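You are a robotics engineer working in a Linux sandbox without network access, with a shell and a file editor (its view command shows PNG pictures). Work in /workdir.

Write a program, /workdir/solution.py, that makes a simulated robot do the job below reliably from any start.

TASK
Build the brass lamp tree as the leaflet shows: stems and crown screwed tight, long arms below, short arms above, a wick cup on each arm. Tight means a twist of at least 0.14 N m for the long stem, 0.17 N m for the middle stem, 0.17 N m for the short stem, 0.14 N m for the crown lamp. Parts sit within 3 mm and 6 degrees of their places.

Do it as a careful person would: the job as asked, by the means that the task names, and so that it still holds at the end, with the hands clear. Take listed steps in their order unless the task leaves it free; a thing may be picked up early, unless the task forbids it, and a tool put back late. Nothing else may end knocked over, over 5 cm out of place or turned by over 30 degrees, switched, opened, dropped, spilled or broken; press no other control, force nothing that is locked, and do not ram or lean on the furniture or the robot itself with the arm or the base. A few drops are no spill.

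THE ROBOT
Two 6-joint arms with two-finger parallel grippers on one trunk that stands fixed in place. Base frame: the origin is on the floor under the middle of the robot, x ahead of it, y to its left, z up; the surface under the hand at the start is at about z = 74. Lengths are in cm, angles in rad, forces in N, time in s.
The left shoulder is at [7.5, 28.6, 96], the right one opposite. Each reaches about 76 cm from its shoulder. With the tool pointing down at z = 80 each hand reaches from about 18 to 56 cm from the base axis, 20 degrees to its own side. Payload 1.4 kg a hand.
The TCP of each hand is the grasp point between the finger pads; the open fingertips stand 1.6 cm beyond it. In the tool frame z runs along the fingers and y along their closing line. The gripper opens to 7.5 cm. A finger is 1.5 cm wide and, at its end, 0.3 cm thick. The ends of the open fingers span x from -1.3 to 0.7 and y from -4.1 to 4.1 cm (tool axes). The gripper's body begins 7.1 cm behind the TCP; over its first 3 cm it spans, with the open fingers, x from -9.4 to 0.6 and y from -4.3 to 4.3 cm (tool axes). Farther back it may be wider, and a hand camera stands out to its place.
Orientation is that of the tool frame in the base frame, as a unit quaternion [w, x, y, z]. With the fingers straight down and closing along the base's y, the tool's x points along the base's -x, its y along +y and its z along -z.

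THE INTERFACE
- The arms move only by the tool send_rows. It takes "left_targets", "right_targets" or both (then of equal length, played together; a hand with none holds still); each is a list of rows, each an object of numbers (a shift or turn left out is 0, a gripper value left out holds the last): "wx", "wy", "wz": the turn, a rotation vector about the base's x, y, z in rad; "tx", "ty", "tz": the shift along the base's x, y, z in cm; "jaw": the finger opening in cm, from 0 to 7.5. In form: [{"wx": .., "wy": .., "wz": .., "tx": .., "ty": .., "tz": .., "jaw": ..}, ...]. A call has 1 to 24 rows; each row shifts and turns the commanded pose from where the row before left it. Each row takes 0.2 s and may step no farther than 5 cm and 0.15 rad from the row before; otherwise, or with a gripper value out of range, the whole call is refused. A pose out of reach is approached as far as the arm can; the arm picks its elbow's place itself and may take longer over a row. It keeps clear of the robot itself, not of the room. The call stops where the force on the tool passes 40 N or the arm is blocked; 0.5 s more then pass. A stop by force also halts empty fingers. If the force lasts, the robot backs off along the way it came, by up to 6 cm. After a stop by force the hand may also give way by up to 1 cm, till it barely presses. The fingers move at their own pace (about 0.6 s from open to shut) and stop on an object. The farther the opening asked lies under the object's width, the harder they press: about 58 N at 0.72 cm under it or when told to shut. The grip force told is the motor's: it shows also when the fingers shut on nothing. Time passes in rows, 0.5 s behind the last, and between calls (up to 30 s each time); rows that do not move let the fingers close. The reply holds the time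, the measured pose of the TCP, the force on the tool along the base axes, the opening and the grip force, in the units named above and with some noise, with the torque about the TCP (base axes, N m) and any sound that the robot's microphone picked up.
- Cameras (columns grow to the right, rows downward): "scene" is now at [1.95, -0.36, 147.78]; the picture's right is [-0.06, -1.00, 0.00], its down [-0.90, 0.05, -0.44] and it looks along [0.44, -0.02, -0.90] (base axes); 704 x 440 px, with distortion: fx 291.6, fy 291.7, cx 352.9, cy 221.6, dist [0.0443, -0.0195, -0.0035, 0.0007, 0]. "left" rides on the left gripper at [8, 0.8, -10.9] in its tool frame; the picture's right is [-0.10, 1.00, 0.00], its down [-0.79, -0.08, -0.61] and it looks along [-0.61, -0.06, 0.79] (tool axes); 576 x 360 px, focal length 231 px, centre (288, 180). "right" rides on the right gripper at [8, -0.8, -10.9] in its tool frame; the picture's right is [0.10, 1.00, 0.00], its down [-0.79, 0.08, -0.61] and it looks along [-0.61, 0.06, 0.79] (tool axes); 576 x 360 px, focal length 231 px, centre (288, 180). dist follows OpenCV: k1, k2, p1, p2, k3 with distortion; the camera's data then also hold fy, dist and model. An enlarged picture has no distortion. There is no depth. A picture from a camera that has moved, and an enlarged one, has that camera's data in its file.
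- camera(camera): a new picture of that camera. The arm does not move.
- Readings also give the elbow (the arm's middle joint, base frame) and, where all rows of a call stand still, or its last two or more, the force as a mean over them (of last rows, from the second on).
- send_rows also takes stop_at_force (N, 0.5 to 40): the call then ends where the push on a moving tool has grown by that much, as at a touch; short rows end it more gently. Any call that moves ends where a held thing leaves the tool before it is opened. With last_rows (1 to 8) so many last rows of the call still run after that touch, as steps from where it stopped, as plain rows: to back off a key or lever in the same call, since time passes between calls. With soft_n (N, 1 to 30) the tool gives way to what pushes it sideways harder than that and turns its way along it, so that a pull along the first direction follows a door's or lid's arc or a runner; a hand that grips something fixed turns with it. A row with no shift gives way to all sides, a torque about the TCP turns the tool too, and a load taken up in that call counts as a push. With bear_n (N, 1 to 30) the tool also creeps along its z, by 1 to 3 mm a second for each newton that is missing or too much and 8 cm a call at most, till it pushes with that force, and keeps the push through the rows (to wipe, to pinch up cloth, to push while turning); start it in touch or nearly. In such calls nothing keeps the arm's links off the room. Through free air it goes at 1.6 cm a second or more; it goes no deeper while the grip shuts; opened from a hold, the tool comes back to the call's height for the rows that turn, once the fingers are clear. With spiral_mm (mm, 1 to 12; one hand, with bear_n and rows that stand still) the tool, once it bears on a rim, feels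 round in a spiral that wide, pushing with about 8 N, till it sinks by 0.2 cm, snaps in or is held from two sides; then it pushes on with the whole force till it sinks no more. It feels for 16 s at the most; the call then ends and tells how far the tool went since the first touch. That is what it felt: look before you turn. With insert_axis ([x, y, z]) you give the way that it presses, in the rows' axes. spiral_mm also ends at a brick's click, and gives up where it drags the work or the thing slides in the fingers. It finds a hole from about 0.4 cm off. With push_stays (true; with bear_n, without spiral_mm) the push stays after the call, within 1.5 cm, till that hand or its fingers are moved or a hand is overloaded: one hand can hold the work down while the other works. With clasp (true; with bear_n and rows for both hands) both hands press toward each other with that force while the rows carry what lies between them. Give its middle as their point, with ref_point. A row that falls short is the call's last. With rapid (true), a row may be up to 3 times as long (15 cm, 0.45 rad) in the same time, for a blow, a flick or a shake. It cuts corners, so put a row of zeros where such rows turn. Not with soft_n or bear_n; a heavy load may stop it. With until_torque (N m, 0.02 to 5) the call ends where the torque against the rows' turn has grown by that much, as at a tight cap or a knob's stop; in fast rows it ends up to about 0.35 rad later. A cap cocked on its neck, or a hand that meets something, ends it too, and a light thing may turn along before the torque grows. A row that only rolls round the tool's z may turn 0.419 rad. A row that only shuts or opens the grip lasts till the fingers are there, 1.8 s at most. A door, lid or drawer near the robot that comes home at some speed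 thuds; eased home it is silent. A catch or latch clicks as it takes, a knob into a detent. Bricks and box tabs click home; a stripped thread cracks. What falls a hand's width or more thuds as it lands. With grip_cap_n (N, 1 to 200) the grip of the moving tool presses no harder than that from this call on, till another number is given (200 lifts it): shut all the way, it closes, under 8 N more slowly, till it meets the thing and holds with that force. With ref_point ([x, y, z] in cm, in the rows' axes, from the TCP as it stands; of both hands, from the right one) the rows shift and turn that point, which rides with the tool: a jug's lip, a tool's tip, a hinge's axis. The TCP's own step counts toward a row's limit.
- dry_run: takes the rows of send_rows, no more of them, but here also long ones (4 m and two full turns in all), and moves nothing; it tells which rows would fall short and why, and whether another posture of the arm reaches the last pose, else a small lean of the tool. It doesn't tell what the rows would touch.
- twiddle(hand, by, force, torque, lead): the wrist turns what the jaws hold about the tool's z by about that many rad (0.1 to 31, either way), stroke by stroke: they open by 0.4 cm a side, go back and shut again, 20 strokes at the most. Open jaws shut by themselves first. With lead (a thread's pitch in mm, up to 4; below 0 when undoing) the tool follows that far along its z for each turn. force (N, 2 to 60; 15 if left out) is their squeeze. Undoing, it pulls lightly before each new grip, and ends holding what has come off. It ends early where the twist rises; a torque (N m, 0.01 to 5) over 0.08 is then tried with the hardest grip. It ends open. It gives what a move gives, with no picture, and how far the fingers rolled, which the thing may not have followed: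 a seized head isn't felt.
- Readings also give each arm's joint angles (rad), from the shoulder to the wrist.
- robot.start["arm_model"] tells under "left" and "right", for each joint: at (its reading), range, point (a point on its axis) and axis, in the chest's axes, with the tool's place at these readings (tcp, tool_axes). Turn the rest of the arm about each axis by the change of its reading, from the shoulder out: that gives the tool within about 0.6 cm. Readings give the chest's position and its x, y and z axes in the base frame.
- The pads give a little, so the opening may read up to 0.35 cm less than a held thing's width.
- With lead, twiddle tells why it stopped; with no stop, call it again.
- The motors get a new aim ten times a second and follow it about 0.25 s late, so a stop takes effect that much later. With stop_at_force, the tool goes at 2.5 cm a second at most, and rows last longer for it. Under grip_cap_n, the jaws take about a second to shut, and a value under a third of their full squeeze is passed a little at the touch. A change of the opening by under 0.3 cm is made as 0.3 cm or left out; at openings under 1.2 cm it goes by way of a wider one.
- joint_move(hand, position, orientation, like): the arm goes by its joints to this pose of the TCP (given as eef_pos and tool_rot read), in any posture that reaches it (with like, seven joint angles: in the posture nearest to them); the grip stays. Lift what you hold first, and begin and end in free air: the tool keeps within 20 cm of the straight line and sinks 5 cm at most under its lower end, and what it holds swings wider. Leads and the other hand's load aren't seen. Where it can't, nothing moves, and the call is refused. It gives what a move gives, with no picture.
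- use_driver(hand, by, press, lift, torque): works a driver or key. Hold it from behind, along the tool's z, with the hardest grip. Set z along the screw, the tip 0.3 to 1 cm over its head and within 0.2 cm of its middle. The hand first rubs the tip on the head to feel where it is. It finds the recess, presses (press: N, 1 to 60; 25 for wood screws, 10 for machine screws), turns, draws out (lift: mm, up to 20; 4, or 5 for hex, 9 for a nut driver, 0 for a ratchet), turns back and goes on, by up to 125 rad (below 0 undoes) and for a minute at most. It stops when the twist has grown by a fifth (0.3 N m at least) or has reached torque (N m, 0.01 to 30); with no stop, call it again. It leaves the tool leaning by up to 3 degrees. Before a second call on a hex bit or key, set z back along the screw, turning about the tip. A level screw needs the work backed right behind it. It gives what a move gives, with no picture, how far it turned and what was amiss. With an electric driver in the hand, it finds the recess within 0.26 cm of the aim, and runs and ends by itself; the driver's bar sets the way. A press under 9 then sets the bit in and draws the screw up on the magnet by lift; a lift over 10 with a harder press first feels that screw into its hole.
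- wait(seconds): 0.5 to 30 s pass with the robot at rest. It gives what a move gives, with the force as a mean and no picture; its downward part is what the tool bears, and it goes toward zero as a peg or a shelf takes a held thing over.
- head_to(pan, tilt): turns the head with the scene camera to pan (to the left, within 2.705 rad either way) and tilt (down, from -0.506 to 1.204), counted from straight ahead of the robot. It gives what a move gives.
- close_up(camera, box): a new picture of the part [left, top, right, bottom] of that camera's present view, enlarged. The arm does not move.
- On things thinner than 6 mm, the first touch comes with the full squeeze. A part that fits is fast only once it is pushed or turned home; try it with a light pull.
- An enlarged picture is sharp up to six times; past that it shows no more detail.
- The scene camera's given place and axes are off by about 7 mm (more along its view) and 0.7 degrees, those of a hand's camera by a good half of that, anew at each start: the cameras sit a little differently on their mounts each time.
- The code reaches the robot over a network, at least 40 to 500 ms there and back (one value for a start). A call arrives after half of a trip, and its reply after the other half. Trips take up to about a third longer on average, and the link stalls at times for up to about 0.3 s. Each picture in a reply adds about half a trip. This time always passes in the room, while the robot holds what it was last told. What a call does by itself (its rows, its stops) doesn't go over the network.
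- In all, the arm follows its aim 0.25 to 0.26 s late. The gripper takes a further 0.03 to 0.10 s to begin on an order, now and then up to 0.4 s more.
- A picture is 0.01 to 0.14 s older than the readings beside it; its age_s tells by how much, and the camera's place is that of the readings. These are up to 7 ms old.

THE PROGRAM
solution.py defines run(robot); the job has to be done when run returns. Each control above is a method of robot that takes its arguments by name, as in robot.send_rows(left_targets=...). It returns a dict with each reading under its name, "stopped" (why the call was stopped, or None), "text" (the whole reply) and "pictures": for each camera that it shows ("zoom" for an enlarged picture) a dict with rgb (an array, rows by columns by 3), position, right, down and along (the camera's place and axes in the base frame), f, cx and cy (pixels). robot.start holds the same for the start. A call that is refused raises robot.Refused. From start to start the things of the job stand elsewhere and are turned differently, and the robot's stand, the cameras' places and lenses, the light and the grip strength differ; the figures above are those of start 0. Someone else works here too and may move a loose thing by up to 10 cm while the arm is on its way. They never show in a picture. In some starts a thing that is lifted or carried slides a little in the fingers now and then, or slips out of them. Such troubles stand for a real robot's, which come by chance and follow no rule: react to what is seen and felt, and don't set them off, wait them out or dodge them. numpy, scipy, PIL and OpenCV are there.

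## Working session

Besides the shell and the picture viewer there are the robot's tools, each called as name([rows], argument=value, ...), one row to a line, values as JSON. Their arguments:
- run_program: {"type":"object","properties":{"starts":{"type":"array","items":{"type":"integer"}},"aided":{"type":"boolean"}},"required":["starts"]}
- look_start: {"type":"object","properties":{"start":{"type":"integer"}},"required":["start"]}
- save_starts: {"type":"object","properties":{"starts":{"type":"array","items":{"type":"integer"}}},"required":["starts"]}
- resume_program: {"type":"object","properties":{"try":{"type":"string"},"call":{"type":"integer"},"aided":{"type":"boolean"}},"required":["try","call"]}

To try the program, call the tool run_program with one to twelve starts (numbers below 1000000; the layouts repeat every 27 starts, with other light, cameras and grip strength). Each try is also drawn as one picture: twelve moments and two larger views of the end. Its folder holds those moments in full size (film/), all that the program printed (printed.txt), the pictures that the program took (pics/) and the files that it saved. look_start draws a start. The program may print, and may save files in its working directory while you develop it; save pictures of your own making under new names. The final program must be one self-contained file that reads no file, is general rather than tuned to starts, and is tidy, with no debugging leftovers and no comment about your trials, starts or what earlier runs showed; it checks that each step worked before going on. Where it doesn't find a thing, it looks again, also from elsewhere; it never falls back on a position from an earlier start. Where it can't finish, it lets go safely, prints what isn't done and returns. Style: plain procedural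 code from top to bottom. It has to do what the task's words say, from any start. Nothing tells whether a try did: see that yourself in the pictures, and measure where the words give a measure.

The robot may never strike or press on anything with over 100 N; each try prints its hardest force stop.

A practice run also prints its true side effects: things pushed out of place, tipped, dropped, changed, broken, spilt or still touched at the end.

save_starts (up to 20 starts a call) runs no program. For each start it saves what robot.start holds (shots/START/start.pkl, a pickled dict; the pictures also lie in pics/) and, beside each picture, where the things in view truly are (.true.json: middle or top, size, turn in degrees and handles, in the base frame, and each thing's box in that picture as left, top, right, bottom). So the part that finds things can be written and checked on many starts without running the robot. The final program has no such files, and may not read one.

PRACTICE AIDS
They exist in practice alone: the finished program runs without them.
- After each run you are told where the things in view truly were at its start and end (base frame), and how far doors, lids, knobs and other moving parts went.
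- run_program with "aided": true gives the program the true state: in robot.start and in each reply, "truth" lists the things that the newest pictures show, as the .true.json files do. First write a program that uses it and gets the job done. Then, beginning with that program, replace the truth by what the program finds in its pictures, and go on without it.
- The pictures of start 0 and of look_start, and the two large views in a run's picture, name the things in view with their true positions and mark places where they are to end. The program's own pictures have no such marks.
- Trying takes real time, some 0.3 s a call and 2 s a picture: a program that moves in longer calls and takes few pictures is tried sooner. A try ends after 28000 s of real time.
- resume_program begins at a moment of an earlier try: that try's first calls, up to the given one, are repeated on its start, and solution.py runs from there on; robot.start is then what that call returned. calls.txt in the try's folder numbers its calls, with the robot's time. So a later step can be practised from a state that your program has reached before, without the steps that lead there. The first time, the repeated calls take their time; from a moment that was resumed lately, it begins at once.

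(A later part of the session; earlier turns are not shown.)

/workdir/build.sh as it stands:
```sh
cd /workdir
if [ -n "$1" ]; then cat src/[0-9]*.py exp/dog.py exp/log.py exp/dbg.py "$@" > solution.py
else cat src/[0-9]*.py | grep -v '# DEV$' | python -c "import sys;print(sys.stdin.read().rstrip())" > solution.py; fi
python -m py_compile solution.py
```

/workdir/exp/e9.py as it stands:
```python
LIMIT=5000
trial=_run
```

```bash
cd /workdir && cat src/70_plan.py src/75_setup.py
```

```text
# ---------------------------------------------------------------- planning grasps and paths
# A grasp is the tool's pose in a thing's frame. Costs count a further pick and set-down as 1.

STAND_OFF, STROKE_STEP = 3.8, 0.05
OUTMOST = np.vstack([FINGER_BALLS[:4], PALM_BALLS[[0, 3, 16, 19, 22, -2, -1]]])
TRUNK = {"T": np.eye(4), "shape": make_shape([block((-10, 9), (-12, 12), (60, 160), 20)])}
HOLDS = {"long stem": {6.17: 0.1, 3.2: 0, 8.2: 0.7}, "middle stem": {5.17: 0.1, 2.85: 0, 7.2: 0.7},
         "short stem": {3.37: 0, 4.3: 0.7}, "four-slot hub": {1.2: 0}, "three-slot hub": {1.2: 0},
         "crown": {2.8: 0}, "cup": {2.59: 0}, "foot": {3.75: 0}}
ARM_HOLDS = {"long arm": ((0.7, 0.95), (1.3, 1.15), (1.9, 1.2), (2.6, 1.0), (3.5, 0.45)),
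             "short arm": ((0.6, 1.0), (1.2, 1.28), (1.7, 1.1), (2.3, 0.6))}


def grasps_round(holds, shallowest):
    """Poses of the tool that have these holds somewhere on the pads, mostly near the tips."""
    deeper = np.maximum(RANDOM.uniform(-0.3, 0.8, len(holds)), 0)
    return holds @ shift(RANDOM.uniform(-0.3, 0.3, len(holds)) + 0.4 * deeper, 0, deeper - shallowest)


def sound_grasps(shape, grasps, reach, costs, slack=0.3):
    """Centres grasps on what lies within reach between the pads; nothing wider by slack may lie at their edges."""
    x, y, z = np.moveaxis(apply(inverse(grasps), surface(shape)).astype(np.float32), -1, 0)
    inside = np.minimum(np.minimum(0.62 - x, 1.55 - z), 0.76 * (x + 1.9 - 0.85 * z))
    one, two = (np.where((inside > 0.22) & (abs(y) < reach), side * y, -9).max(1) for side in (1, -1))
    beyond = np.maximum(y - one[:, None], -y - two[:, None])
    grazed = np.any((inside > -0.15) & (beyond > slack) & (beyond < 1.4), 1)
    sound = ~grazed & (one + two > 0.45) & (one + two < 5.9) & (z.min(1) > -6.3)
    return (grasps @ shift(0, (one - two) / 2, 0))[sound], (one + two)[sound], (costs + 0 * one)[sound]


def pin_grasps(kind, count):
    """Slanting grasps of an arm's pin with just a corner of the pads, so that they will do while it lies flat."""
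    flips, leans = RANDOM.choice((-1, 1), (2, count)), RANDOM.uniform(0.6, 1.2, count)
    corner = shift(flips[0] * RANDOM.uniform(0.38, 0.5, count), 0, RANDOM.uniform(1.5, 2, count))
    return (shift(ARM_REACH[kind], 0, 0) @ turn(2, flips[1] * np.pi / 2) @ corner @ turn(1, np.pi - flips[0] * leans)
            @ shift(0.55 * flips[0], 0, -1.52))


def grasps_of(kind):
    """Many grasps of a kind, their widths and costs. An arm is held by its faces, or else by its pin or its edges."""
    shape, count = SHAPES[kind], 400
    if "grasps" not in shape:
        all_round, flips = turn(1, np.linspace(0, 2 * np.pi, count)), turn(2, np.pi * np.arange(count))
        families = [(grasps_round(shift(x, 0, z) @ flips @ all_round, 1.2), 0.3, 0.15 * max(x - 2, 0))
                    for x, z in ARM_HOLDS.get(kind, ())]
        for _ in range(3 * (kind in ARM_HOLDS)):
            pin = shift(ARM_REACH[kind], 0, 1.5) @ turn(2, np.arange(count)) @ turn(1, RANDOM.uniform(1.9, 4.4, count))
            spots, sides = np.split(RANDOM.choice(shape["solids"][0]["edges"], count)[:, :6], 2, 1)
            edges = pose(at=spots * [1, 0, 1]) @ turn(1, -np.arctan2(sides[:, 2], sides[:, 0])) @ flips
            edges = edges @ turn(0, RANDOM.choice((-1, 1), count) * np.pi / 2)
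            families += [(pin_grasps(kind, count), 0.4, 0.4), (grasps_round(pin, 1.3), 0.4, 0.5),
                         (grasps_round(edges @ turn(1, RANDOM.normal(0, 0.35, count)), 1.5), 1.1, 0.6)]
        for z, cost in list(HOLDS.get(kind, {}).items()) * 3:
            radius, askew = norm(skin(shape)[abs(skin(shape)[:, 2] - z) < 0.3, :2]).max(), RANDOM.uniform(-0.7, 0.7, count)
            families.append((grasps_round(shift(0, 0, z) @ all_round, 1.2), radius + 0.1, cost))
            if kind != "foot":
                families.append((grasps_round(shift(0, 0, z) @ turn(0, askew) @ all_round, 1.2), radius + 0.5,
                                 cost + 0.1 + 2 * abs(askew), 0.3 if "stem" in kind else 0.05))
        shape["grasps"] = [np.concatenate(column) for column in zip(*(sound_grasps(shape, *f) for f in families))]
    return shape["grasps"]


def grasps_for(thing, count=2500):
    """Some grasps of a thing as it lies, their widths and costs. The fingers had best close along a level line."""
    chosen = RANDOM.integers(len(grasps_of(thing["kind"])[0]), size=count)
    grasps, widths, costs = (column[chosen] for column in grasps_of(thing["kind"]))
    if thing["kind"] in ARM_HOLDS:
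        return grasps, widths, costs
    spins = turn(2, np.arange(0, 2 * np.pi, 0.01))
    spins = RANDOM.choice(spins[abs((placed(thing) @ spins)[:, 2, 1]) < RANDOM.uniform(0.2, 0.6, len(spins))], count)
    return spins @ grasps, widths, costs


def obstacles(world, but=None):
    return without(world["boards"] + world["loose"] + world["tree"] + world["fixtures"] + [TRUNK], but)


def gaps(balls, frames, limit, floor=TABLE):
    """For each set of balls, its least gap to the table and the frames, up to a limit."""
    centres, radii = balls[..., :3].reshape(-1, 3), 1.1 * balls[..., 3].ravel()
    bottoms = centres[:, 2] - radii
    gap = np.minimum(bottoms - floor, limit)
    for frame in frames:
        T, box = placed(frame), frame["shape"]["box"]
        centre, half = apply(T, box.mean(0)), abs(T[:3, :3]) @ (box[1] - box[0]) / 2 + limit
        i = np.flatnonzero(bottoms < centre[2] + half[2])
        for axis in (1, 0):
            i = i[abs(centres[i, axis] - centre[axis]) < half[axis] + radii[i]]
        if len(i):
            gap[i] = np.minimum(gap[i], shape_distance(frame["shape"], apply(inverse(T), centres[i])) - radii[i])
    return gap.reshape(balls.shape[:-1]).min(-1)


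def body_balls(hand, q, jaw):
    return np.concatenate([carry_balls(forward(hand["base"], q), gripper_balls(jaw)), arm_balls(hand["base"], q)], -2)


def reach_costs(hand, T):
    """How awkward it is for the arm to come down to each tool pose; infinite if it can't."""
    q = joints_for(hand["base"], T)
    above_table = np.all(T[:, 2, :3] @ OUTMOST[:, :3].T + T[:, 2, 3:] > TABLE + 1.1 * OUTMOST[:, 3], 1)
    room = joint_room(hand, q) * above_table
    i = np.flatnonzero(room > 0.04)
    room[i] = np.minimum(room[i], joint_room(hand, joints_for(hand["base"], moved(T[i], STAND_OFF * UP))))
    cost = 2 * np.maximum(0.2 - room, 0) + 0.15 * np.maximum(1.3 - q[:, 2], 0) + 0.2 * (1 + T[:, 2, 2])
    return np.where(room > 0.04, cost + 0.6 * np.maximum(abs(T[:, 2, 1]) - 0.15, 0), np.inf)


def tightness(gap):
    return np.where(gap > 0, 0.1 / (abs(gap) + 0.11) - 0.09, np.inf)


def work_costs(hand, T, widths, frames, costs, enough=60):
    """Adds to costs what it takes to grip or let go at each tool pose, the likeliest first, until enough will do."""
    costs = costs + reach_costs(hand, T)
    order = np.argsort(costs + RANDOM.uniform(0, 0.15, len(T)))[:min(np.isfinite(costs).sum(), 3000)]
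    result = np.full(len(T), np.inf)
    for first in range(0, len(order), 150):
        i = order[first:first + 150]
        gap = np.full(len(i), 1.0)
        for height in np.linspace(0, STAND_OFF, 3):
            q = joints_for(hand["base"], moved(T[i], height * UP))
            gap = np.minimum(gap, gaps(body_balls(hand, q, opening_for(widths[i])), frames, 1.0))
            i, gap = i[gap > 0], gap[gap > 0]
            if not len(i):
                break
        result[i] = costs[i] + tightness(gap)
        if np.isfinite(result).sum() >= enough:
            break
    return result


def opening_for(width):
    return np.minimum(width + 1.3, WIDE_OPEN)


def ways_to_take(world, hand, thing, care, also=()):
    """The grasps by which a hand can take a thing where it lies, their widths and costs."""
    found = []
    for count in (3000, 15000) + (40000,) * 5:
        grasps, widths, costs = grasps_for(thing, count)
        T = placed(thing) @ grasps
        costs = (1 + care) * costs + RANDOM.uniform(0, thing["troubles"], count) + 0.3 * np.maximum(-T[:, 2, 0], 0)
        costs = work_costs(hand, T, widths, obstacles(world, thing) + list(also), costs, 300)
        found.append([column[np.isfinite(costs)] for column in (grasps, widths, costs)])
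        out_of_reach = norm((middle(thing) - hand["base"][:3, 3])[:2]) > 78
        if sum(len(f[0]) for f in found) > 15 or out_of_reach or count > 3000 and (also or thing["kind"] in ARM_HOLDS):
            break
    return [np.concatenate(column) for column in zip(*found)]


def plan_carry(world, hand, thing, goals, goal_costs=0.0, care=0):
    """The cheapest way for a hand to take a thing to one of the goals; with care, a firm grasp counts for more."""
    frames, (grasps, widths, taking) = obstacles(world, thing), ways_to_take(world, hand, thing, care)
    if not len(grasps) or not len(goals):
        return {"cost": np.inf}
    g, k = np.divmod(RANDOM.permutation(len(grasps) * len(goals))[:20000], len(goals))
    costs = work_costs(hand, goals[k] @ grasps[g], widths[g], frames, taking[g] + np.broadcast_to(goal_costs, len(goals))[k])
    best = np.argmin(costs)
    return {"cost": costs[best], "hand": hand, "thing": thing, "grasp": grasps[g[best]], "width": widths[g[best]],
            "goal": goals[k[best]], "choice": k[best]}


def cheapest(plans):
    return min(plans, key=lambda plan: plan["cost"], default={"cost": np.inf})


def plan_path(world, hand, goal, caution):
    """A short path of the joints to a goal that keeps clear of everything, the wider the more caution, or None."""
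    frames, start = obstacles(world) + [world["hands"][OTHER[hand["side"]]]], hand["q"]
    load = np.zeros((0, 4))
    if hand["held"]:
        points = apply(hand["held"]["T"], skin(hand["held"]["shape"]))
        load = np.insert(points[::len(points) // 50 + 1], 3, 0.1, 1)

    def gaps_at(q):
        return gaps(np.concatenate([body_balls(hand, q, hand["jaw"]), carry_balls(forward(hand["base"], q), load)], 1), frames, 3)

    def gaps_needed(q):
        from_ends = norm(forward(hand["base"], q)[:, None, :3, 3] - T[:, :3, 3])
        return np.minimum((end_gaps + 0.2 * caution * from_ends).min(1), 0.6 + 2 * caution)

    ends = np.array([start, goal])
    T, end_gaps = forward(hand["base"], ends), gaps_at(ends)
    end_gaps = np.minimum(end_gaps, (0.4 + 0.4 * caution) * end_gaps) - 0.1
    count = int(25 / caution)
    offsets = np.vstack([[4 * UP, 10 * UP], RANDOM.normal((0, 0, 4), (6, 6, 4), (count, 3))])
    beside = [joints_for(hand["base"], moved(T, offset)) for offset in offsets]
    raised = [ends - [0, up, -inward, 0, 0, 0] for up, inward in ((0.12, 0), (0.3, 0), (0.5, 0.2), (0.7, 0.1), (0.2, -0.4))]
    mixed = np.clip(RANDOM.uniform(0, 1, (3 * count, 1)) + RANDOM.normal(0, 0.25, (3 * count, 6)), 0, 1)
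    mixed = start + mixed * (goal - start) + RANDOM.normal(0, 0.12, mixed.shape)
    mixed -= RANDOM.uniform(0, 1, mixed.shape) ** 2 * [0, 0.8, 0.3, 0, 0, 0]
    nodes = np.vstack([*beside, *raised, mixed])
    over_table = forward(hand["base"], nodes)[:, 0, 3] > world["table"][:, 0].min() + 3
    nodes = nodes[(joint_room(hand, nodes) > 0.02) & (over_table | (hand["held"] is None) | (caution < 1))]
    nodes = np.vstack([ends, nodes[gaps_at(nodes) > gaps_needed(nodes) + 0.2]])
    lengths = cdist(nodes * [2, 2, 1.5, 1, 1, 0.7], nodes * [2, 2, 1.5, 1, 1, 0.7]) + 0.25
    checked = set()
    for _ in range(8 * count):
        before, route = dijkstra(lengths, indices=0, return_predecessors=True)[1], [1]
        if before[1] < 0:
            return None
        while route[0]:
            route.insert(0, before[route[0]])
        for a, b in [edge for edge in zip(route, route[1:]) if edge not in checked]:
            q = np.linspace(nodes[a], nodes[b], int(abs(nodes[b] - nodes[a]).max() / 0.04) + 3)
            if np.any(gaps_at(q) < gaps_needed(q)):
                lengths[a, b] = lengths[b, a] = 0
                lengths[:, [a, b]] *= 1.1
                break
            checked.add((a, b))
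        else:
            return list(nodes[route[1:]])
    return None


def resting(kind, rest, spots, yaws):
    """Poses in which a kind rests on the table with its middle over those spots."""
    roll, pitch = np.radians(rest)
    R = turn(1, pitch) @ turn(0, roll)
    offset = np.r_[apply(R, SHAPES[kind]["middle"])[:2], apply(R, skin(SHAPES[kind]))[:, 2].min()]
    return shift(spots[..., 0], spots[..., 1], TABLE) @ turn(2, yaws) @ moved(R, -offset)


def free_spots(world, frames, room):
    """Points of the table, at random, that lie so far from its edge and from the frames."""
    spots = np.c_[RANDOM.uniform((20, -52), (60, 50), (2000, 2)), np.full(2000, TABLE + 1)]
    edge = np.array([cv2.pointPolygonTest(world["table"], spot[:2].tolist(), True) for spot in spots])
    gap = np.min([shape_distance(f["shape"], apply(inverse(placed(f)), spots)) for f in frames], 0)
    return spots[(gap > room) & (edge > room)]


def spare_places(world, thing, rest):
    """Poses on the table, well away from the tree's site, in which a thing could be set down."""
    spots = free_spots(world, obstacles(world, thing), thing["shape"]["radius"] + 2)
    spots = spots[norm(spots[:, :2] - world["site"]) > 16][:200]
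    check(len(spots), "no room on the table for the " + thing["kind"])
    return resting(thing["kind"], rest, spots, RANDOM.uniform(0, 2 * np.pi, len(spots)))


def plan_move(world, thing, grasps, widths, costs, also=()):
    """The best set-down of a thing that the builder is to take next by one of these grasps, at these costs."""
    builder, goals, later = world["builder"], [], []
    for rest in RESTS[thing["kind"]]:
        places = spare_places(world, thing, rest)
        k, g = RANDOM.integers(len(places), size=20000), RANDOM.integers(len(grasps), size=20000)
        taking = work_costs(builder, places[k] @ grasps[g], widths[g], obstacles(world, thing) + list(also), costs[g], 600)
        goals.append(places)
        later.append(RANDOM.uniform(6, 7, len(places)) - 2 * places[:, 2, 2])
        np.minimum.at(later[-1], k, taking)
    goals = np.vstack(goals)
    later = 1 + np.concatenate(later) + 0.02 * abs(norm((goals - builder["base"])[:, :2, 3]) - 38)
    return cheapest(plan_carry(world, hand, thing, goals, later) for hand in world["hands"].values())


def plan_stroke(hand, part):
    """The longest run of tool poses by which a hand, from above, can turn a part clockwise."""
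    grip = apply(placed(part), (0, 0, next(iter(HOLDS[part["kind"]]))))
    x, y, _ = grip - hand["base"][:3, 3]
    angles, best = np.arctan2(y, x) + np.arange(2.3, -2.3, -STROKE_STEP), []
    for lean in (0, 0.1, 0.2, 0.3):
        T = shift(*grip) @ turn(2, angles) @ turn(1, np.pi - lean) @ shift(0, 0, -0.4)
        able = joint_room(hand, joints_for(hand["base"], moved(T, 0.5 * UP))) > 0.07
        run = max(np.split(np.arange(len(T)), np.flatnonzero(~able)), key=len)[1:]
        best = T[run] if len(run) > len(best) + 4 else best
    check(len(best) > 20, "the hand can't turn the " + part["kind"])
    return best


# ---------------------------------------------------------------- getting about

def travel(world, hand, q, jaw=None):
    """Takes an arm to these joint angles round everything in its way; the other arm makes room if need be."""
    jaw = hand["jaw"] if jaw is None else jaw
    if abs(q - hand["q"]).max() < 0.05 and abs(jaw - hand["jaw"]) < 0.3:
        return
    other, path = world["hands"][OTHER[hand["side"]]], None
    if gaps(body_balls(hand, q, jaw), [other], 6, floor=0) > 5:
        path = plan_path(world, hand, q, 1)
    if not path and abs(q - PARKED[hand["side"]]).max() > 0:
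        travel(world, other, PARKED[other["side"]])
    for caution in (1, 0.6, 0.3, 0.15):
        path = path or plan_path(world, hand, q, caution)
        if not path: say('NOPATH', caution)  # DEV
    check(path, "no free way for the " + hand["side"] + " arm")
    hand.update(bias=hand["bias"] / 3, friction=hand["friction"] / 2)
    follow(hand, path, free=False, after=[jaw] if abs(jaw - hand["jaw"]) > 0.3 else [])


def travel_to(world, hand, T, jaw=None):
    travel(world, hand, joints_for(hand["base"], T), jaw)


def viewpoint(world, hand, target, distance, steepness, heading=None):
    """Joint angles at which a hand's camera looks at a point from about that far, that steeply and that way."""
    count = 1500
    headings = RANDOM.uniform(0, 2 * np.pi, count)
    farther, steeper, rolls = RANDOM.normal(0, 0.25, (3, count)) * [[0.6], [1], [3]]
    cameras = (shift(*target) @ turn(2, headings - np.pi / 2) @ turn(0, -np.pi / 2 - steepness - steeper)
               @ shift(0, 0, -distance * (1 + abs(farther))) @ turn(2, rolls) @ turn(0, -0.25))
    q = joints_for(hand["base"], cameras @ inverse(hand["camera"]["T"]))
    costs = abs(farther) + abs(steeper) + 0.1 * abs(rolls) + (0 if heading is None else 0.5 * abs(wrap(headings - heading)))
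    q = q[np.argsort(costs)]
    q = q[joint_room(hand, q) > 0.06][:100]
    q = q[gaps(body_balls(hand, q, WIDE_OPEN), obstacles(world), 4) > 3] if len(q) else q
    check(len(q), "the " + hand["side"] + " camera can't get a view")
    return q[0]


def calibrate(world, view):
    """Lets each hand's camera look at the table from several sides, to learn the errors of the arms and cameras."""
    things = np.array([middle(thing) for thing in world["boards"] + world["loose"]])
    sightings = {side: [] for side in SIDE}
    for side, hand in world["hands"].items():
        for roll, out, across, height in ((0, 36, 20, 96), (1.2, 42, 26, 88), (0, 48, 2, 88), (-1.2, 34, 8, 90), (0, 30, 34, 88),
                                          (0.6, 38, 12, 92), (-0.6, 40, 20, 90), (0, 34, 0, 94)):
            at = np.array([out, across * SIDE[side], height])
            target = things[np.argsort(norm(things - at - [8, 0, 0]))[:5]].mean(0)
            T = shift(*at) @ turn(2, roll * SIDE[side]) @ turn(1, np.pi)
            lean = rotvec(swing((T @ hand["camera"]["T"])[:3, 2], target - (T @ hand["camera"]["T"])[:3, 3]))
            q = joints_for(hand["base"], nudged(T, np.r_[0, 0, 0, 0.5 * lean - [0, 0.01 * (out - 25), 0]]))
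            if len(sightings[side]) < 5 and joint_room(hand, q) > 0.03:
                travel(world, hand, q)
                sightings[side] += filter(None, [sighting(world, hand)])
                learn_errors(hand, [(t["read"], t["T"], t["covariance"]) for t in sightings[side]])
        travel(world, hand, PARKED[side])
        check(len(sightings[side]) >= 2, "the " + side + " camera does not see the parts")
    adjust_all(world, view, sightings["left"] + sightings["right"])
    for side, hand in world["hands"].items():
        learn_errors(hand, [(t["read"], t["T"], t["covariance"]) for t in sightings[side]])


def make_world(robot):
    """Parks the arms, and gets to know the table and the robot's own errors."""
    world = {"robot": robot, "hands": {side: make_hand(robot, side) for side in SIDE},
             "boards": [], "loose": [], "tree": [], "fixtures": [], "parts": lamp_tree(), "in work": None, "free twists": [0.08]}
    for side, hand in world["hands"].items():
        follow(hand, [PARKED[side]], free=False, before=[WIDE_OPEN])
        find_mount(world, hand)
    robot.head_to(pan=0, tilt=1.0)
    lens = robot.camera(camera="scene")["pictures"]["scene"]
    axes = Rotation.from_matrix(np.c_[lens["right"], lens["down"], lens["along"]]).as_matrix()
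    world["scene"] = {"T": pose(axes, lens["position"]), "name": "scene", "lens": lens}
    view = first_survey(world)
    note_table(world, view)
    calibrate(world, view)
    note_table(world, view)
    return world
```

```bash
cd /workdir && cat src/80_skills.py src/85_recover.py src/90_main.py; cat tools/ed.py tools/dry.py tools/dry_more.py tools/dryall.sh; cat exp/log.py exp/dog.py
```

```text
# ---------------------------------------------------------------- handling things

FULL_GRIP, CROWN_GRIP = 200, 30
PITCH, UNSCREWED = 0.125, 0.8


def reparent(frame, parent):
    frame.update(T=placed(frame) if parent is None else inverse(placed(parent)) @ placed(frame), parent=parent)


def pick(world, plan):
    """Grips a loose thing as planned and lifts it."""
    hand, thing, grasp, name = plan["hand"], plan["thing"], plan["grasp"], "the " + plan["thing"]["kind"]
    say('PICK', name, hand['side'], middle(thing).round(1), 'up %.2f w %.2f lean %.0f cost %.2f' % (thing['T'][2, 2], plan['width'], np.degrees(np.arccos(-(thing['T'] @ grasp)[2, 2])), plan['cost']))  # DEV
    reset_base(hand)
    world["in work"] = thing
    travel_to(world, hand, moved(thing["T"] @ grasp, STAND_OFF * UP), opening_for(plan["width"]))
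    check(look_at(world, hand, thing), name + " is not where it was")
    home_in(hand, moved(thing["T"] @ grasp, 2.8 * UP), within=(0.3, 0.3, 0.8), turned_within=0.03)
    check(look_at(world, hand, thing), name + " is not before the fingers")
    glide(hand, moved(thing["T"] @ grasp, 0.1 * UP))
    home_in(hand, thing["T"] @ grasp, (0, 0, 1), (0.15, 0.15, 0.13), 0.02)
    set_jaws(hand, 0, grip_cap_n=FULL_GRIP)
    say('  jaw', hand['jaw'])  # DEV
    check(max(0.25, plan["width"] - 1) < hand["jaw"] < plan["width"] + 0.3, "the fingers missed " + name)
    world["loose"] = without(world["loose"], thing)
    thing.update(T=inverse(grasp), parent=hand)
    hand["held"] = thing
    above = moved(hand["T"], 3.5 * UP)
    glide(hand, above)
    home_in(hand, above, within=(2, 2, 1), turned_within=0.1)
    check(look_at(world, hand, thing), name + " slipped")


def let_go(hand):
    """Opens the fingers and lifts them. Returns the thing that they held."""
    thing, hand["held"] = hand["held"], None
    reparent(thing, None)
    set_jaws(hand, opening_for(hand["jaw"]))
    glide(hand, moved(hand["T"], STAND_OFF * UP))
    return thing


def set_down(world, hand, goal):
    """Stands the held thing on the table in that pose; by feel, if the camera can't make it out."""
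    thing = hand["held"]
    say('SET DOWN', goal[:3, 3].round(1), 'up %.2f' % goal[2, 2])  # DEV
    travel_to(world, hand, moved(goal, STAND_OFF * UP) @ inverse(thing["T"]))
    seen, T = look_at(world, hand, thing), goal @ inverse(thing["T"])
    if seen:
        glide(hand, moved(T, 0.7 * UP))
        home_in(hand, moved(T, 0.5 * UP), within=(0.5, 0.5, 0.3))
    touch = {} if seen else {"stop_at_force": 12, "may_stop": True}
    glide(hand, moved(hand["T"], (T[2, 3] - hand["T"][2, 3] - 0.4) * UP), free=False, carrying=False, **touch)
    world["loose"].append(let_go(hand))
    thing["T"] = moved(thing["T"], (TABLE - points_of(thing)[:, 2].min()) * UP)
    check(look_at(world, hand, thing), "the " + thing["kind"] + " did not stay as it was set down")


def move_aside(world, thing):
    grasps, widths, costs = grasps_for(make_thing(thing["kind"], np.eye(4)))
    plan = plan_move(world, thing, grasps, widths, costs + 1 + grasps[:, 2, 2], [world["tree room"]])
    check(plan["cost"] < np.inf, "no grasp reaches the " + thing["kind"])
    pick(world, plan)
    set_down(world, plan["hand"], plan["goal"])


def fetch(world, things, parts):
    """Gets one of the things into the builder's hand by a grasp that suits one of the parts, and returns that part.

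    If need be, it is set down on the way, by either hand.
    """
    builder, kind = world["builder"], parts[0]["kind"]
    turns = turn(2, np.linspace(0, 2 * np.pi, 1 if kind in ARM_REACH else SLOTS.get(kind, 24), endpoint=False))
    goals = np.vstack([placed(part["parent"]) @ part["seat"] @ turns for part in parts])
    grasps, widths, costs = grasps_for(make_thing(kind, np.eye(4)), 6000)
    costs = work_costs(builder, RANDOM.choice(goals, len(grasps)) @ grasps, widths, world["tree"], 2 * costs, 3000)
    check(np.isfinite(costs).any(), "no grasp suits the place of the " + kind)
    ready = [a[np.isfinite(costs)] for a in (grasps, widths, costs)]
    for _ in range(6):
        plan = direct = cheapest(plan_carry(world, builder, thing, goals, care=1) for thing in things)
        if direct["cost"] > costs.min() + 1.2:
            plan = cheapest([direct] + [plan_move(world, thing, *ready) for thing in things])
        if plan["cost"] == np.inf:
            around = sorted(without(world["loose"], things[0]), key=lambda other: norm(middle(other) - middle(things[0])))
            check(around, "no grasp reaches the " + kind)
            move_aside(world, around[0])
            continue
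        pick(world, plan)
        if plan is direct:
            part = parts[plan["choice"] // len(turns)]
            part["seat"] = part["seat"] @ turns[plan["choice"] % len(turns)]
            return part
        set_down(world, plan["hand"], plan["goal"])
        things = [plan["thing"]]
    check(False, "the " + kind + " does not come to hand")


def insert(world, hand, part):
    """Lowers the held thing onto the seat of a part, or onto the start of its thread."""
    thing, kind = hand["held"], part["kind"]
    rise = TAB if kind in ARM_REACH else STUD + HUB_HEIGHT * (kind in SLOTS)
    tip = shift(0, 0, -TAB * (kind in ARM_REACH))
    depth = 0.4 if kind in TWISTS else rise

    def mouth():
        return placed(part["parent"]) @ part["seat"] @ shift(0, 0, rise) @ tip

    def tool_at(x, y, z):
        return mouth() @ shift(x, y, z) @ inverse(thing["T"] @ tip)

    def tip_place():
        return (inverse(mouth()) @ placed(thing) @ tip)[:3, 3]

    def by_shoulder(q, up):
        return q + [0, up / jacobian_at(hand["base"], q, (thing["T"] @ tip)[:3, 3])[2, 1], 0, 0, 0, 0]

    def tell(text): say(' ', text, (10 * tip_place()).round(1), (1e3 * difference(placed(thing) @ tip, mouth())[3:]).round(0), brief(hand))  # DEV
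    say('INSERT', kind, 'lean %.0f' % np.degrees(np.arccos(-tool_at(0, 0, 0)[2, 2])))  # DEV
    travel_to(world, hand, tool_at(0, 0, 1.8))
    check(watch(world, hand, thing, GRIP_PLAY, part), "the " + kind + " slipped")
    home_in(hand, tool_at(0, 0, 0.9), (thing["T"] @ tip)[:3, 3], (0.3, 0.3, 0.4), 0.02)
    for aside in 0.08 * np.array([(0, 0), (0, 0), (0, 1), (0, -1), (1, 0), (-1, 0)]):
        for k in range(3):
            over = forward(hand["base"], by_shoulder(joints_for(hand["base"], tool_at(*aside, 0)), np.clip(tip_place()[2], 0.25, 0.45)))
            if k and norm(((over - hand["T"]) @ thing["T"] @ tip)[:2, 3]) < 0.05:
                break
            home_in(hand, over, (thing["T"] @ tip)[:3, 3], (0.04, 0.04, 0.15))
            if k < 2:
                check(watch(world, hand, thing, GRIP_PLAY, part), "the " + kind + " slipped")
        tell('over')  # DEV
        follow(hand, [by_shoulder(hand["q"], -0.7 - tip_place()[2])], 0.06, free=False)
        tell('down')  # DEV
        if tip_place()[2] < -0.25:
            break
        follow(hand, [by_shoulder(hand["q"], 0.6)], 0.2, free=False)
    check(tip_place()[2] < -0.25, "the " + kind + " does not go in")
    for push in (0.4, 1.2, 2.4):
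        glide(hand, tool_at(0, 0, -depth - push), 0.15, free=False, carrying=False)
        tell('pushed')  # DEV
        if tip_place()[2] < 0.1 - depth:
            break


def is_seated(world, part, highest=0.2):
    """Whether the cameras show a part upright on its seat, or at most so high above it; None if they don't show it."""
    if not watch(world, world["builder"], part, ((0.1, 0.1, 0.3), 0.05), part):
        return None
    off = inverse(part["seat"]) @ part["T"]
    say('SEAT', part['kind'], (10 * off[:3, 3]).round(1), (1e3 * rotvec(off[:3, :3])).round(0))  # DEV
    return bool(norm(off[:2, 3]) < 0.25 and -0.3 < off[2, 3] < highest and angle_between(off[:3, 2], UP) < 0.09)


def mount(world, part):
    """Puts the thing in the builder's hand in as a part of the tree, and sees that it sits there."""
    hand, kind = world["builder"], part["kind"]
    travel(world, world["helper"], world["lookout"], WIDE_OPEN)
    insert(world, hand, part)
    part["T"] = inverse(placed(part["parent"])) @ placed(hand["held"])
    world["tree"].append(part)
    let_go(hand)
    check(is_seated(world, part, UNSCREWED if kind in TWISTS else 0.2), "the " + kind + " does not sit in its place")


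def screw_down(world, part):
    """Turns a part home in long strokes, and at last bit by bit, until the twist has grown well beyond the one asked for."""
    hand, kind = world["builder"], part["kind"]
    width, grip = (5.6, CROWN_GRIP) if kind == "crown" else (2.16, FULL_GRIP)
    wide = min(width + 2.5, WIDE_OPEN)
    travel(world, world["helper"], world["lookout"], WIDE_OPEN)
    travel_to(world, hand, moved(plan_stroke(hand, part)[0], 2.8 * UP), wide)
    check(is_seated(world, part, UNSCREWED), "the " + kind + " is not on its thread")
    stroke, height = plan_stroke(hand, part), (inverse(part["seat"]) @ part["T"])[2, 3]
    home_in(hand, moved(stroke[0], 2 * UP), within=(0.4, 0.4, 1), turned_within=0.03)
    glide(hand, stroke[0])
    twists, sunk, at = [], 0, 0
    for _ in range(60):
        easy_steps = int((height - 0.1 - sunk) / PITCH * 2 * np.pi / STROKE_STEP)
        end = min(at + max(easy_steps, 11), len(stroke) - 1)
        depths = np.minimum(sunk + (np.arange(len(stroke)) - at) * STROKE_STEP / (2 * np.pi) * PITCH, height)
        q = joints_for(hand["base"], moved(stroke, -(depths + 0.1)[:, None] * UP))
        follow(hand, list(q[end:at:-4][::-1]), 1.5, free=False, before=[0] * (at == 0), may_stop=True, grip_cap_n=grip)
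        check(abs(hand["jaw"] - width) < 0.5, "the fingers missed the " + kind)
        twists.append(hand["reply"][hand["side"] + "_wrist_torque"][2])
        say('  stroke', at, end, '%.2f' % sunk, brief(hand), lagof(hand), true_of(world, middle(part), ('foot', 'hub', kind)) if easy_steps < 11 else '')  # DEV
        world["free twists"] += twists[-1:] if easy_steps > 11 else []
        tight = len(twists) > 1 and min(twists[-2:]) > np.median(world["free twists"]) + 1.15 * TWISTS[kind]
        if tight:
            break
        sunk, at = depths[end], end
        if end > len(stroke) - 6:
            follow(hand, list(q[:end:6][::-1]), 2.3, free=False, before=[wide])
            at = 0
    set_jaws(hand, wide)
    glide(hand, moved(hand["T"], 3 * UP))
    part["T"] = part["seat"]
    check(tight, "the " + kind + " does not get tight")


# ---------------------------------------------------------------- looking again

def turn_to_arms(view, hub, arms, others):
    """Turns a hub about its axis until the arms in it lie on the view's edges."""
    given, tries = hub["T"], []
    for angle in wrap(np.arange(0, 2 * np.pi / SLOTS[hub["kind"]] if len(arms) == SLOTS[hub["kind"]] else 2 * np.pi, 0.08)):
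        hub["T"] = given @ turn(2, angle)
        shares, counts, _ = fit([(view, arm) for arm in arms], [belief(hub, *SEAT_PLAY[hub["kind"]])], others, (0.25, 0.1))
        tries.append((match(shares, counts), hub["T"]))
        if tries[0][0] > 0.72:
            break
    say('  arms', np.round([t[0] for t in tries], 2))  # DEV
    hub["T"] = max(tries, key=lambda t: t[0])[1]


def find_tree(world):
    """Measures anew where the tree stands and how its hubs are turned, for it may slide and spin on the table."""
    hand, foot = world["builder"], world["tree"][0]
    if len(world["tree"]) < 3:
        return
    travel(world, hand, viewpoint(world, hand, apply(foot["T"], (0, 0, 16)), 26, 0.9), WIDE_OPEN)
    points, others = apply(foot["T"], skin(TREE_ROOM)[::20]), frames_in(world)
    trunk = [part for part in world["tree"] if part["kind"] not in ("cup", *ARM_REACH)]
    views = [view_of(world, dict(camera, T=placed(camera), parent=None), points) for camera in (world["scene"], hand["camera"])]
    for view in views:
        refit(view, trunk, view["camera"], 0.3, 0.002, others, 1.5)
    for hub in (part for part in world["tree"] if part["kind"] in SLOTS):
        arms = [part for part in world["tree"] if part["parent"] is hub]
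        if arms:
            turn_to_arms(views[0], hub, arms, others)
        else:
            turn_to_slots(views, hub, others)
        fit([(view, part) for view in views for part in [hub] + arms], [belief(hub, *SEAT_PLAY[hub["kind"]])], others, (0.1, 0.05))
        say('HUB', hub['kind'], 'yaw %.1f' % np.degrees(np.arctan2(*placed(hub)[1::-1, 0])), true_of(world, middle(hub), (hub['kind'],)))  # DEV
    for view in views: snap(view, world['tree'], others, 'tree')  # DEV


def recover(world):
    raise KeyError("no recovery yet")


# ---------------------------------------------------------------- building the tree

ELBOW_ROOM, MOST_TROUBLES = 13, 30
TREE_ROOM = turned((11.2, 0), (11.2, 16), (8.5, 16.5), (8.5, 23.2), (3, 23.5), (3, 28.5))


def choose_site(world):
    """Settles which hand builds the tree and where: near its shoulder, with few parts in the way or out of its reach."""
    spots = free_spots(world, world["boards"] + world["fixtures"], 6.8)[:, :2]
    parts = np.array([middle(thing)[:2] for thing in world["loose"] if thing["kind"] != "foot"])
    crowding = np.clip((ELBOW_ROOM + 1 - cdist(spots, parts)), 0, 1).sum(1) + 0.03 * abs(spots[:, 1])
    costs = np.array([crowding + ((norm(spots - base[:2, 3]) - 31) / 4.5) ** 4 + np.sum(norm(parts - base[:2, 3]) > 60)
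                      for base in SHOULDERS.values()])
    side, best = np.unravel_index(np.argmin(costs), costs.shape)
    world.update(builder=list(world["hands"].values())[side], site=spots[best])
    helper = world["helper"] = world["hands"][OTHER[world["builder"]["side"]]]
    world["tree room"] = {"T": shift(*world["site"], TABLE), "shape": TREE_ROOM}
    x, y = world["site"] - (38, 20 * SIDE[helper["side"]])
    world["lookout"] = viewpoint(world, helper, (*world["site"], TABLE + 14), max(np.hypot(x, y), 40), 0.3, np.arctan2(y, x))
    say('SITE', world['builder']['side'], world['site'].round(1), 'D %.1f crowd %.1f cost %.1f' % (norm(world['site'] - world['builder']['base'][:2, 3]), crowding[best], costs.min()), (forward(helper['base'], world['lookout']) @ helper['camera']['T'])[:3, 3].round(0))  # DEV


def stand_foot(world, foot, part):
    """Moves the things that the tree would stand in the way of, and stands the foot on the site."""
    for thing in sorted(without(world["loose"], foot), key=lambda thing: norm(middle(thing)[:2] - world["site"])):
        hands = world["builder"], world["helper"]
        if (norm(middle(thing)[:2] - world["site"]) < ELBOW_ROOM
                or not any(len(ways_to_take(world, hand, thing, 0, [world["tree room"]])[0]) > 5 for hand in hands)):
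            if any(len(ways_to_take(world, hand, thing, 0)[0]) for hand in hands):
                move_aside(world, thing)
    goals = shift(*world["site"], TABLE) @ turn(2, np.arange(24) * np.pi / 12)
    plan = cheapest(plan_carry(world, hand, foot, goals) for hand in world["hands"].values())
    if plan["cost"] == np.inf:
        move_aside(world, foot)
        plan = plan_carry(world, world["builder"], foot, goals)
    check(plan["cost"] < np.inf, "no grasp takes the foot to its site")
    pick(world, plan)
    set_down(world, plan["hand"], plan["goal"])
    part["T"] = shift(*foot["T"][:2, 3], TABLE)
    world.update(loose=without(world["loose"], foot), tree=[part])


def turn_seat(world, hub):
    """Turns the lower hub's slots half away from the builder, and one of the upper hub's midway between two of them."""
    x, y, _ = apply(inverse(placed(hub["parent"])), world["builder"]["base"][:3, 3])
    if hub["kind"] == "three-slot hub":
        x, y, _ = (inverse(placed(hub["parent"])) @ placed(world["tree"][2]))[:3, 0]
    hub["T"] = hub["seat"] = shift(*hub["seat"][:3, 3]) @ turn(2, np.arctan2(y, x) + np.pi / 4)


def add_part(world):
    """Does the next step of the leaflet. An arm may go into any free slot of its hub; those that lie flat have first choice."""
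    due = [part for part in world["tree"] + world["parts"] if not part["done"]]
    part, kind = due[0], due[0]["kind"]
    if not any(part is other for other in world["tree"]):
        things = sorted((thing for thing in world["loose"] if thing["kind"] == kind),
                        key=lambda thing: norm(middle(thing)[:2] - world["site"]) + 100 * thing["troubles"])
        check(things, "no " + kind + " is to be seen")
        if kind == "foot":
            stand_foot(world, things[0], part)
        elif kind in ARM_REACH:
            flat = [thing for thing in things if thing["T"][2, 2] < 0.7 and thing["troubles"] < 2]
            part = fetch(world, flat or things, [other for other in due if other["kind"] == kind])
            mount(world, part)
        else:
            if kind in SLOTS:
                turn_seat(world, part)
            mount(world, fetch(world, things[:1], [part]))
    if kind in TWISTS:
        screw_down(world, part)
        find_tree(world)
        check(is_seated(world, part), "the " + kind + " is not screwed home")
    part["done"], world["in work"] = True, None


def run(robot):
    world, shaken = make_world(robot), False
    choose_site(world)
    for _ in range(len(world["parts"]) + MOST_TROUBLES):
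        save(world, 'w%d' % STATE['n'])  # DEV
        try:
            if shaken:
                recover(world)
            shaken = False
            if all(part["done"] for part in world["parts"]):
                break
            add_part(world)
        except (RuntimeError, robot.Refused) as trouble:
            say('TROUBLE', trouble)  # DEV
            shaken = True


import glob
def sub(a,b,count=1):
    hits=[p for p in sorted(glob.glob('/workdir/src/*.py')) if a in open(p).read()]
    assert len(hits)==1 and (count!=1 or open(hits[0]).read().count(a)==1),(hits,a)
    s=open(hits[0]).read();open(hits[0],'w').write(s.replace(a,b))
def fn(name,text):
    "replace the top-level function of that name by text"
    import re
    hits=[p for p in sorted(glob.glob('/workdir/src/*.py')) if '\ndef %s('%name in open(p).read()];assert len(hits)==1,(name,hits)
    s=open(hits[0]).read();i=s.index('\ndef %s('%name)+1;m=re.search(r'\n\n\n(?=\S|$)',s[i:]);j=i+m.end()
    open(hits[0],'w').write(s[:i]+(text.strip('\n')+'\n\n\n' if text else '')+s[j:])
# kinematic dry run of solution.py with perfect vision: python tools/dry.py layout...
import pickle,sys,os,time
os.makedirs('/tmp/dry',exist_ok=True);os.chdir('/tmp/dry');exec(compile(open('/workdir/solution.py').read(),'/workdir/solution.py','exec'))
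LAY=pickle.load(open('/workdir/cache/layouts','rb'))
class R:
    class Refused(Exception): pass
    def __init__(s):
        s.start=pickle.load(open('/workdir/shots/0/start.pkl','rb'));s.T={h:forward(SHOULDERS[h],read_joints(s.start,h)) for h in SIDE};s.t=0
        s.q={h:read_joints(s.start,h) for h in SIDE};s.jaw={h:7.5 for h in SIDE};s.width=0
    def rep(s):
        r=dict(s.start,stopped=None,clock=s.t,text='')
        for h in SIDE:
            q=s.q[h];T=forward(SHOULDERS[h],q);k=SIDE[h];r[h+'_joint angles']=[-k*q[0],q[1],0,q[2],q[3],k*q[4]+np.pi/2,-k*q[5]];r[h+'_eef_pos']=T[:3,3];r[h+'_tool_rot']=np.roll(Rotation.from_matrix(T[:3,:3]).as_quat(),1);r[h+'_gripper_width']=s.jaw[h]
        r['pictures']=dict(r['pictures'],zoom=r['pictures']['scene']);return r
    def send_rows(s,**k):
        s.t+=.8
        for h in SIDE:
            for w in k.get(h+'_targets',[]):
                d=np.array([w.get(a,0) for a in('tx','ty','tz','wx','wy','wz')]);m=3 if k.get('rapid') else 1;assert norm(d[:3])<5*m and norm(d[3:])<.15*m,d;s.T[h]=nudged(s.T[h],d);s.t+=.2
                a=joints_for(SHOULDERS[h],s.T[h]);s.q[h]=np.clip(s.q[h],a-FRICTION,a+FRICTION)
                if 'jaw' in w: s.jaw[h]=w['jaw'] or s.width;s.t+=.5
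        return s.rep()
    def __getattr__(s,n): return lambda **k:s.rep()
def first_survey(w):
    for k in('boards','loose'): w[k]=[make_thing(a,b.copy()) for a,b in lay[k]]
    w['scene']['T']=lay['scene']
def note_table(w,v): w['table']=lay['table'];w['fixtures']=[leaflet_frame(lay['edge'])]
def sighting(w,h): return dict(read=h['q']-h['offset'],T=h['T'],covariance=np.eye(6)*1e-6)
find_mount=adjust_all=look_at=look_at_held=watch=lambda *a,**k:True
_pick=pick
def pick(w,p): r.width=p["width"];return _pick(w,p)
_say=say;OUT=sys.stdout
def say(*a):
    if not str(a[0]).startswith('  '): _say(*a)
def save(*a): pass
if os.path.exists('/workdir/tools/dry_more.py'): exec(open('/workdir/tools/dry_more.py').read())
for n in sys.argv[1:]:
    lay=LAY[int(n)];r=R();STATE['n']=0;print('=== layout',n);run(r)
def true_of(*a): return ''
_sr=R.send_rows
def send_rows(s,**k):
    out=_sr(s,**k)
    for h in SIDE: out[h+'_wrist_torque']=[0,0,.1+.3*(STATE.get('strokes',0)>18)]
    if k.get('rapid'): STATE['strokes']=STATE.get('strokes',0)+1
    return out
R.send_rows=send_rows
_sd=screw_down
def screw_down(w,p):
    STATE['strokes']=0;r.width=5.6 if p['kind']=='crown' else 2.16;STATE['h']=.5;_sd(w,p);STATE['h']=0;w['tree'][0]['T']=w['tree'][0]['T']@turn(2,-RANDOM.uniform(0,1))
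for k in WEIGHTS: WEIGHTS[k]=0
FRICTION_BY_LEVER*=0;USUAL_BIAS*=0
def watch(w,h,t,play,part):
    if t is part: part['T']=part['seat']@shift(0,0,STATE.get('h',0))
    return True
def view_of(w,c,*a): return {'camera':c}
refit=turn_to_slots=turn_to_arms=fit=snap=lambda *a,**k:1
cd /workdir
(timeout 550 python tools/dry.py $(seq 0 2 25) > /tmp/d0.txt 2>&1 & timeout 550 python tools/dry.py $(seq 1 2 25) > /tmp/d1.txt 2>&1; wait)
cat /tmp/d0.txt /tmp/d1.txt | awk '/=== layout/{n=$3;p=0;e="";t=""} /SITE/{s=$0;sub(/.*SITE /,"",s);sub(/cost.*/,"",s)} /PICK/{p++; if($NF>2.2)t=t" "$5 substr($6,1,1) "=" $NF} /TROUBLE/{e=$0} /Error/{if(e=="")e=$0} /NOPATH/{t=t" np"$NF} /cpu/{print n,s,"picks",p,$2,$4,t,e}' | sort -n
import pickle,time
np.set_printoptions(precision=3,suppress=True,linewidth=200)
LOG=[]
def shot(robot,tag,cam,box=None):
    r=robot.camera(camera=cam) if box is None else robot.close_up(camera=cam,box=[float(b) for b in box])
    p=dict(r['pictures'][cam if box is None else 'zoom'])
    p.update(tag=tag,cam=cam,box=box,read={k:v for k,v in r.items() if k not in('pictures','text')})
    LOG.append(p);return p
def dump():
    for p in LOG: p['rgb']=cv2.imencode('.png',p['rgb'])[1]
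    pickle.dump(LOG,open('log.pkl','wb'))
import signal, faulthandler
class TimeUp(BaseException): pass
def watchdog(seconds):
    def ring(*a): raise TimeUp()
    try: faulthandler.dump_traceback_later(seconds+90,exit=True,file=open('hang.txt','w'))
    except Exception as e: print('no faulthandler',e)
    try: signal.signal(signal.SIGALRM,ring);signal.alarm(seconds)
    except Exception as e: print('no alarm',e)
```

```bash
cd /workdir && cat /tmp/flat.py /tmp/far.py tools/layouts.py; bash build.sh exp/e9.py; timeout 100 python /tmp/flat.py
```

```text
import sys;sys.argv=sys.argv[:1];exec(open('/workdir/tools/dry.py').read())
for kind in ARM_REACH:
    g,w,c=grasps_of(kind);ok={}
    for rest in RESTS[kind]:
        T=resting(kind,rest,np.zeros(2),0)@g;ok[rest]=gaps(carry_balls(T,gripper_balls(opening_for(w))),[],1)
        print(kind,rest,[(float(u),int(((c==u)&(ok[rest]>0)).sum()),int(((c==u)&(ok[rest]>0)&(ok[RESTS[kind][0]]>0)).sum())) for u in np.unique(c)],'pin z',apply(resting(kind,rest,np.zeros(2),0),(ARM_REACH[kind],0,1.4))[2]-TABLE)
        i=(c==.5)&(ok[rest]>0)
        if rest[0]==90: print(np.c_[ok[rest][i],np.degrees(np.arccos(-g[i,2,2])),T[i,2,0],T[i,2,1],g[i,2,0]][:30])
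import sys;sys.argv=sys.argv[:1];exec(open('/workdir/tools/dry.py').read())
for n in sorted(LAY):
    lay=LAY[n];r=R();w={"robot": r, "hands": {side: make_hand(r, side) for side in SIDE},"boards": [], "loose": [], "tree": [], "fixtures": [],'scene':{}};first_survey(w);note_table(w,0);out=[]
    for t in w['loose']:
        D=min(norm(middle(t)[:2]-b[:2,3]) for b in SHOULDERS.values())
        cs=[ways_to_take(w,h,t)[2] for h in w['hands'].values()];best=min(c.min(initial=99) for c in cs)
        if D>67 or best>0.95: out.append('%s D%.0f up%.0f c%.1f n%d'%(t['kind'],D,t['T'][2,2],best,sum(np.isfinite(c).sum() for c in cs)))
    print(n,'edge %.0f'%lay['table'][:,0].min(),'; '.join(out))
exec(open('/workdir/tools/det.py').read())
out={}
for d in sorted(glob.glob('/workdir/runs/00[67]_*')+glob.glob('/workdir/runs/011_*')):
    L,view,boards,parts,leaflet,dt=detect(d);w={};note_table(w,view)
    out[int(d.split('start')[1])]=dict(boards=[(b['kind'],b['T']) for b in boards],loose=[(b['kind'],b['T']) for b in parts],table=w['table'],edge=leaflet,scene=view['camera']['T'])
pickle.dump(out,open('/workdir/cache/layouts','wb'))
# NOTES (dev only)
Leaflet order: foot, long stem, 4-hub, middle stem, 3-hub, short stem, 4 long arms, 3 short arms, crown, 4 lower cups, 3 upper cups. From above: one short arm midway between two long arms.
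Kinematics (exp/kin.py fk/ik, exact): base (6,+-30,96), r0=2, 26.4, 25.224 (-0.2402), 7.4, tcp=(4.4,0,16.63). limits: wrist pitch/yaw +-1.536, roll +-2.059.
Rows continue from the COMMANDED pose. Joint dead bands mrad [8,30,23,17,11,13], stick-slip jumps 5-10 mrad. real time ~0.75 x sim time, picture ~1 s, up to 12 starts run in parallel.
truth lists only first 16 things in view. Sizes: foot 12x4.8, stems 2.8x9.2 2.4x8.2 2.2x4.6, hubs 5.2/4.8x1.8, cup 4x2.9, crown 5.6x5.5, arms 8.6/5.8 x1.5x3.6
Survey data: runs/006_start{0,5}, runs/007_start{1..13}/log.pkl (tools/data.py load/truth/ortho). Photos: runs/008,009
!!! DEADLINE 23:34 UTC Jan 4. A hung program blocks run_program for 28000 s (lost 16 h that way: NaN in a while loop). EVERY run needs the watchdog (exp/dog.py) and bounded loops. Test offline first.
Don't view a picture in the same batch as the script that makes it unless sure it works (wastes context).
long arm (0, 6) [(0.0, 355, 355), (0.09000000357627869, 115, 115), (0.22499999403953552, 107, 107), (0.4000000059604645, 154, 154), (0.5, 197, 197), (0.6000000238418579, 0, 0)] pin z 2.390941838812509
long arm (90, -4) [(0.0, 0, 0), (0.09000000357627869, 0, 0), (0.22499999403953552, 0, 0), (0.4000000059604645, 53, 30), (0.5, 0, 0), (0.6000000238418579, 57, 0)] pin z 0.7976768961937921
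[]
long arm (-90, -4) [(0.0, 0, 0), (0.09000000357627869, 0, 0), (0.22499999403953552, 0, 0), (0.4000000059604645, 62, 45), (0.5, 0, 0), (0.6000000238418579, 70, 0)] pin z 0.7976768961937921
short arm (0, 15) [(0.0, 346, 346), (0.04500000178813934, 98, 98), (0.4000000059604645, 123, 123), (0.5, 206, 206), (0.6000000238418579, 0, 0)] pin z 1.91126513907885
short arm (90, -6) [(0.0, 0, 0), (0.04500000178813934, 0, 0), (0.4000000059604645, 56, 21), (0.5, 0, 0), (0.6000000238418579, 9, 0)] pin z 0.7775444979763932
[]
short arm (-90, -6) [(0.0, 0, 0), (0.04500000178813934, 0, 0), (0.4000000059604645, 60, 27), (0.5, 0, 0), (0.6000000238418579, 5, 0)] pin z 0.7775444979763932
```

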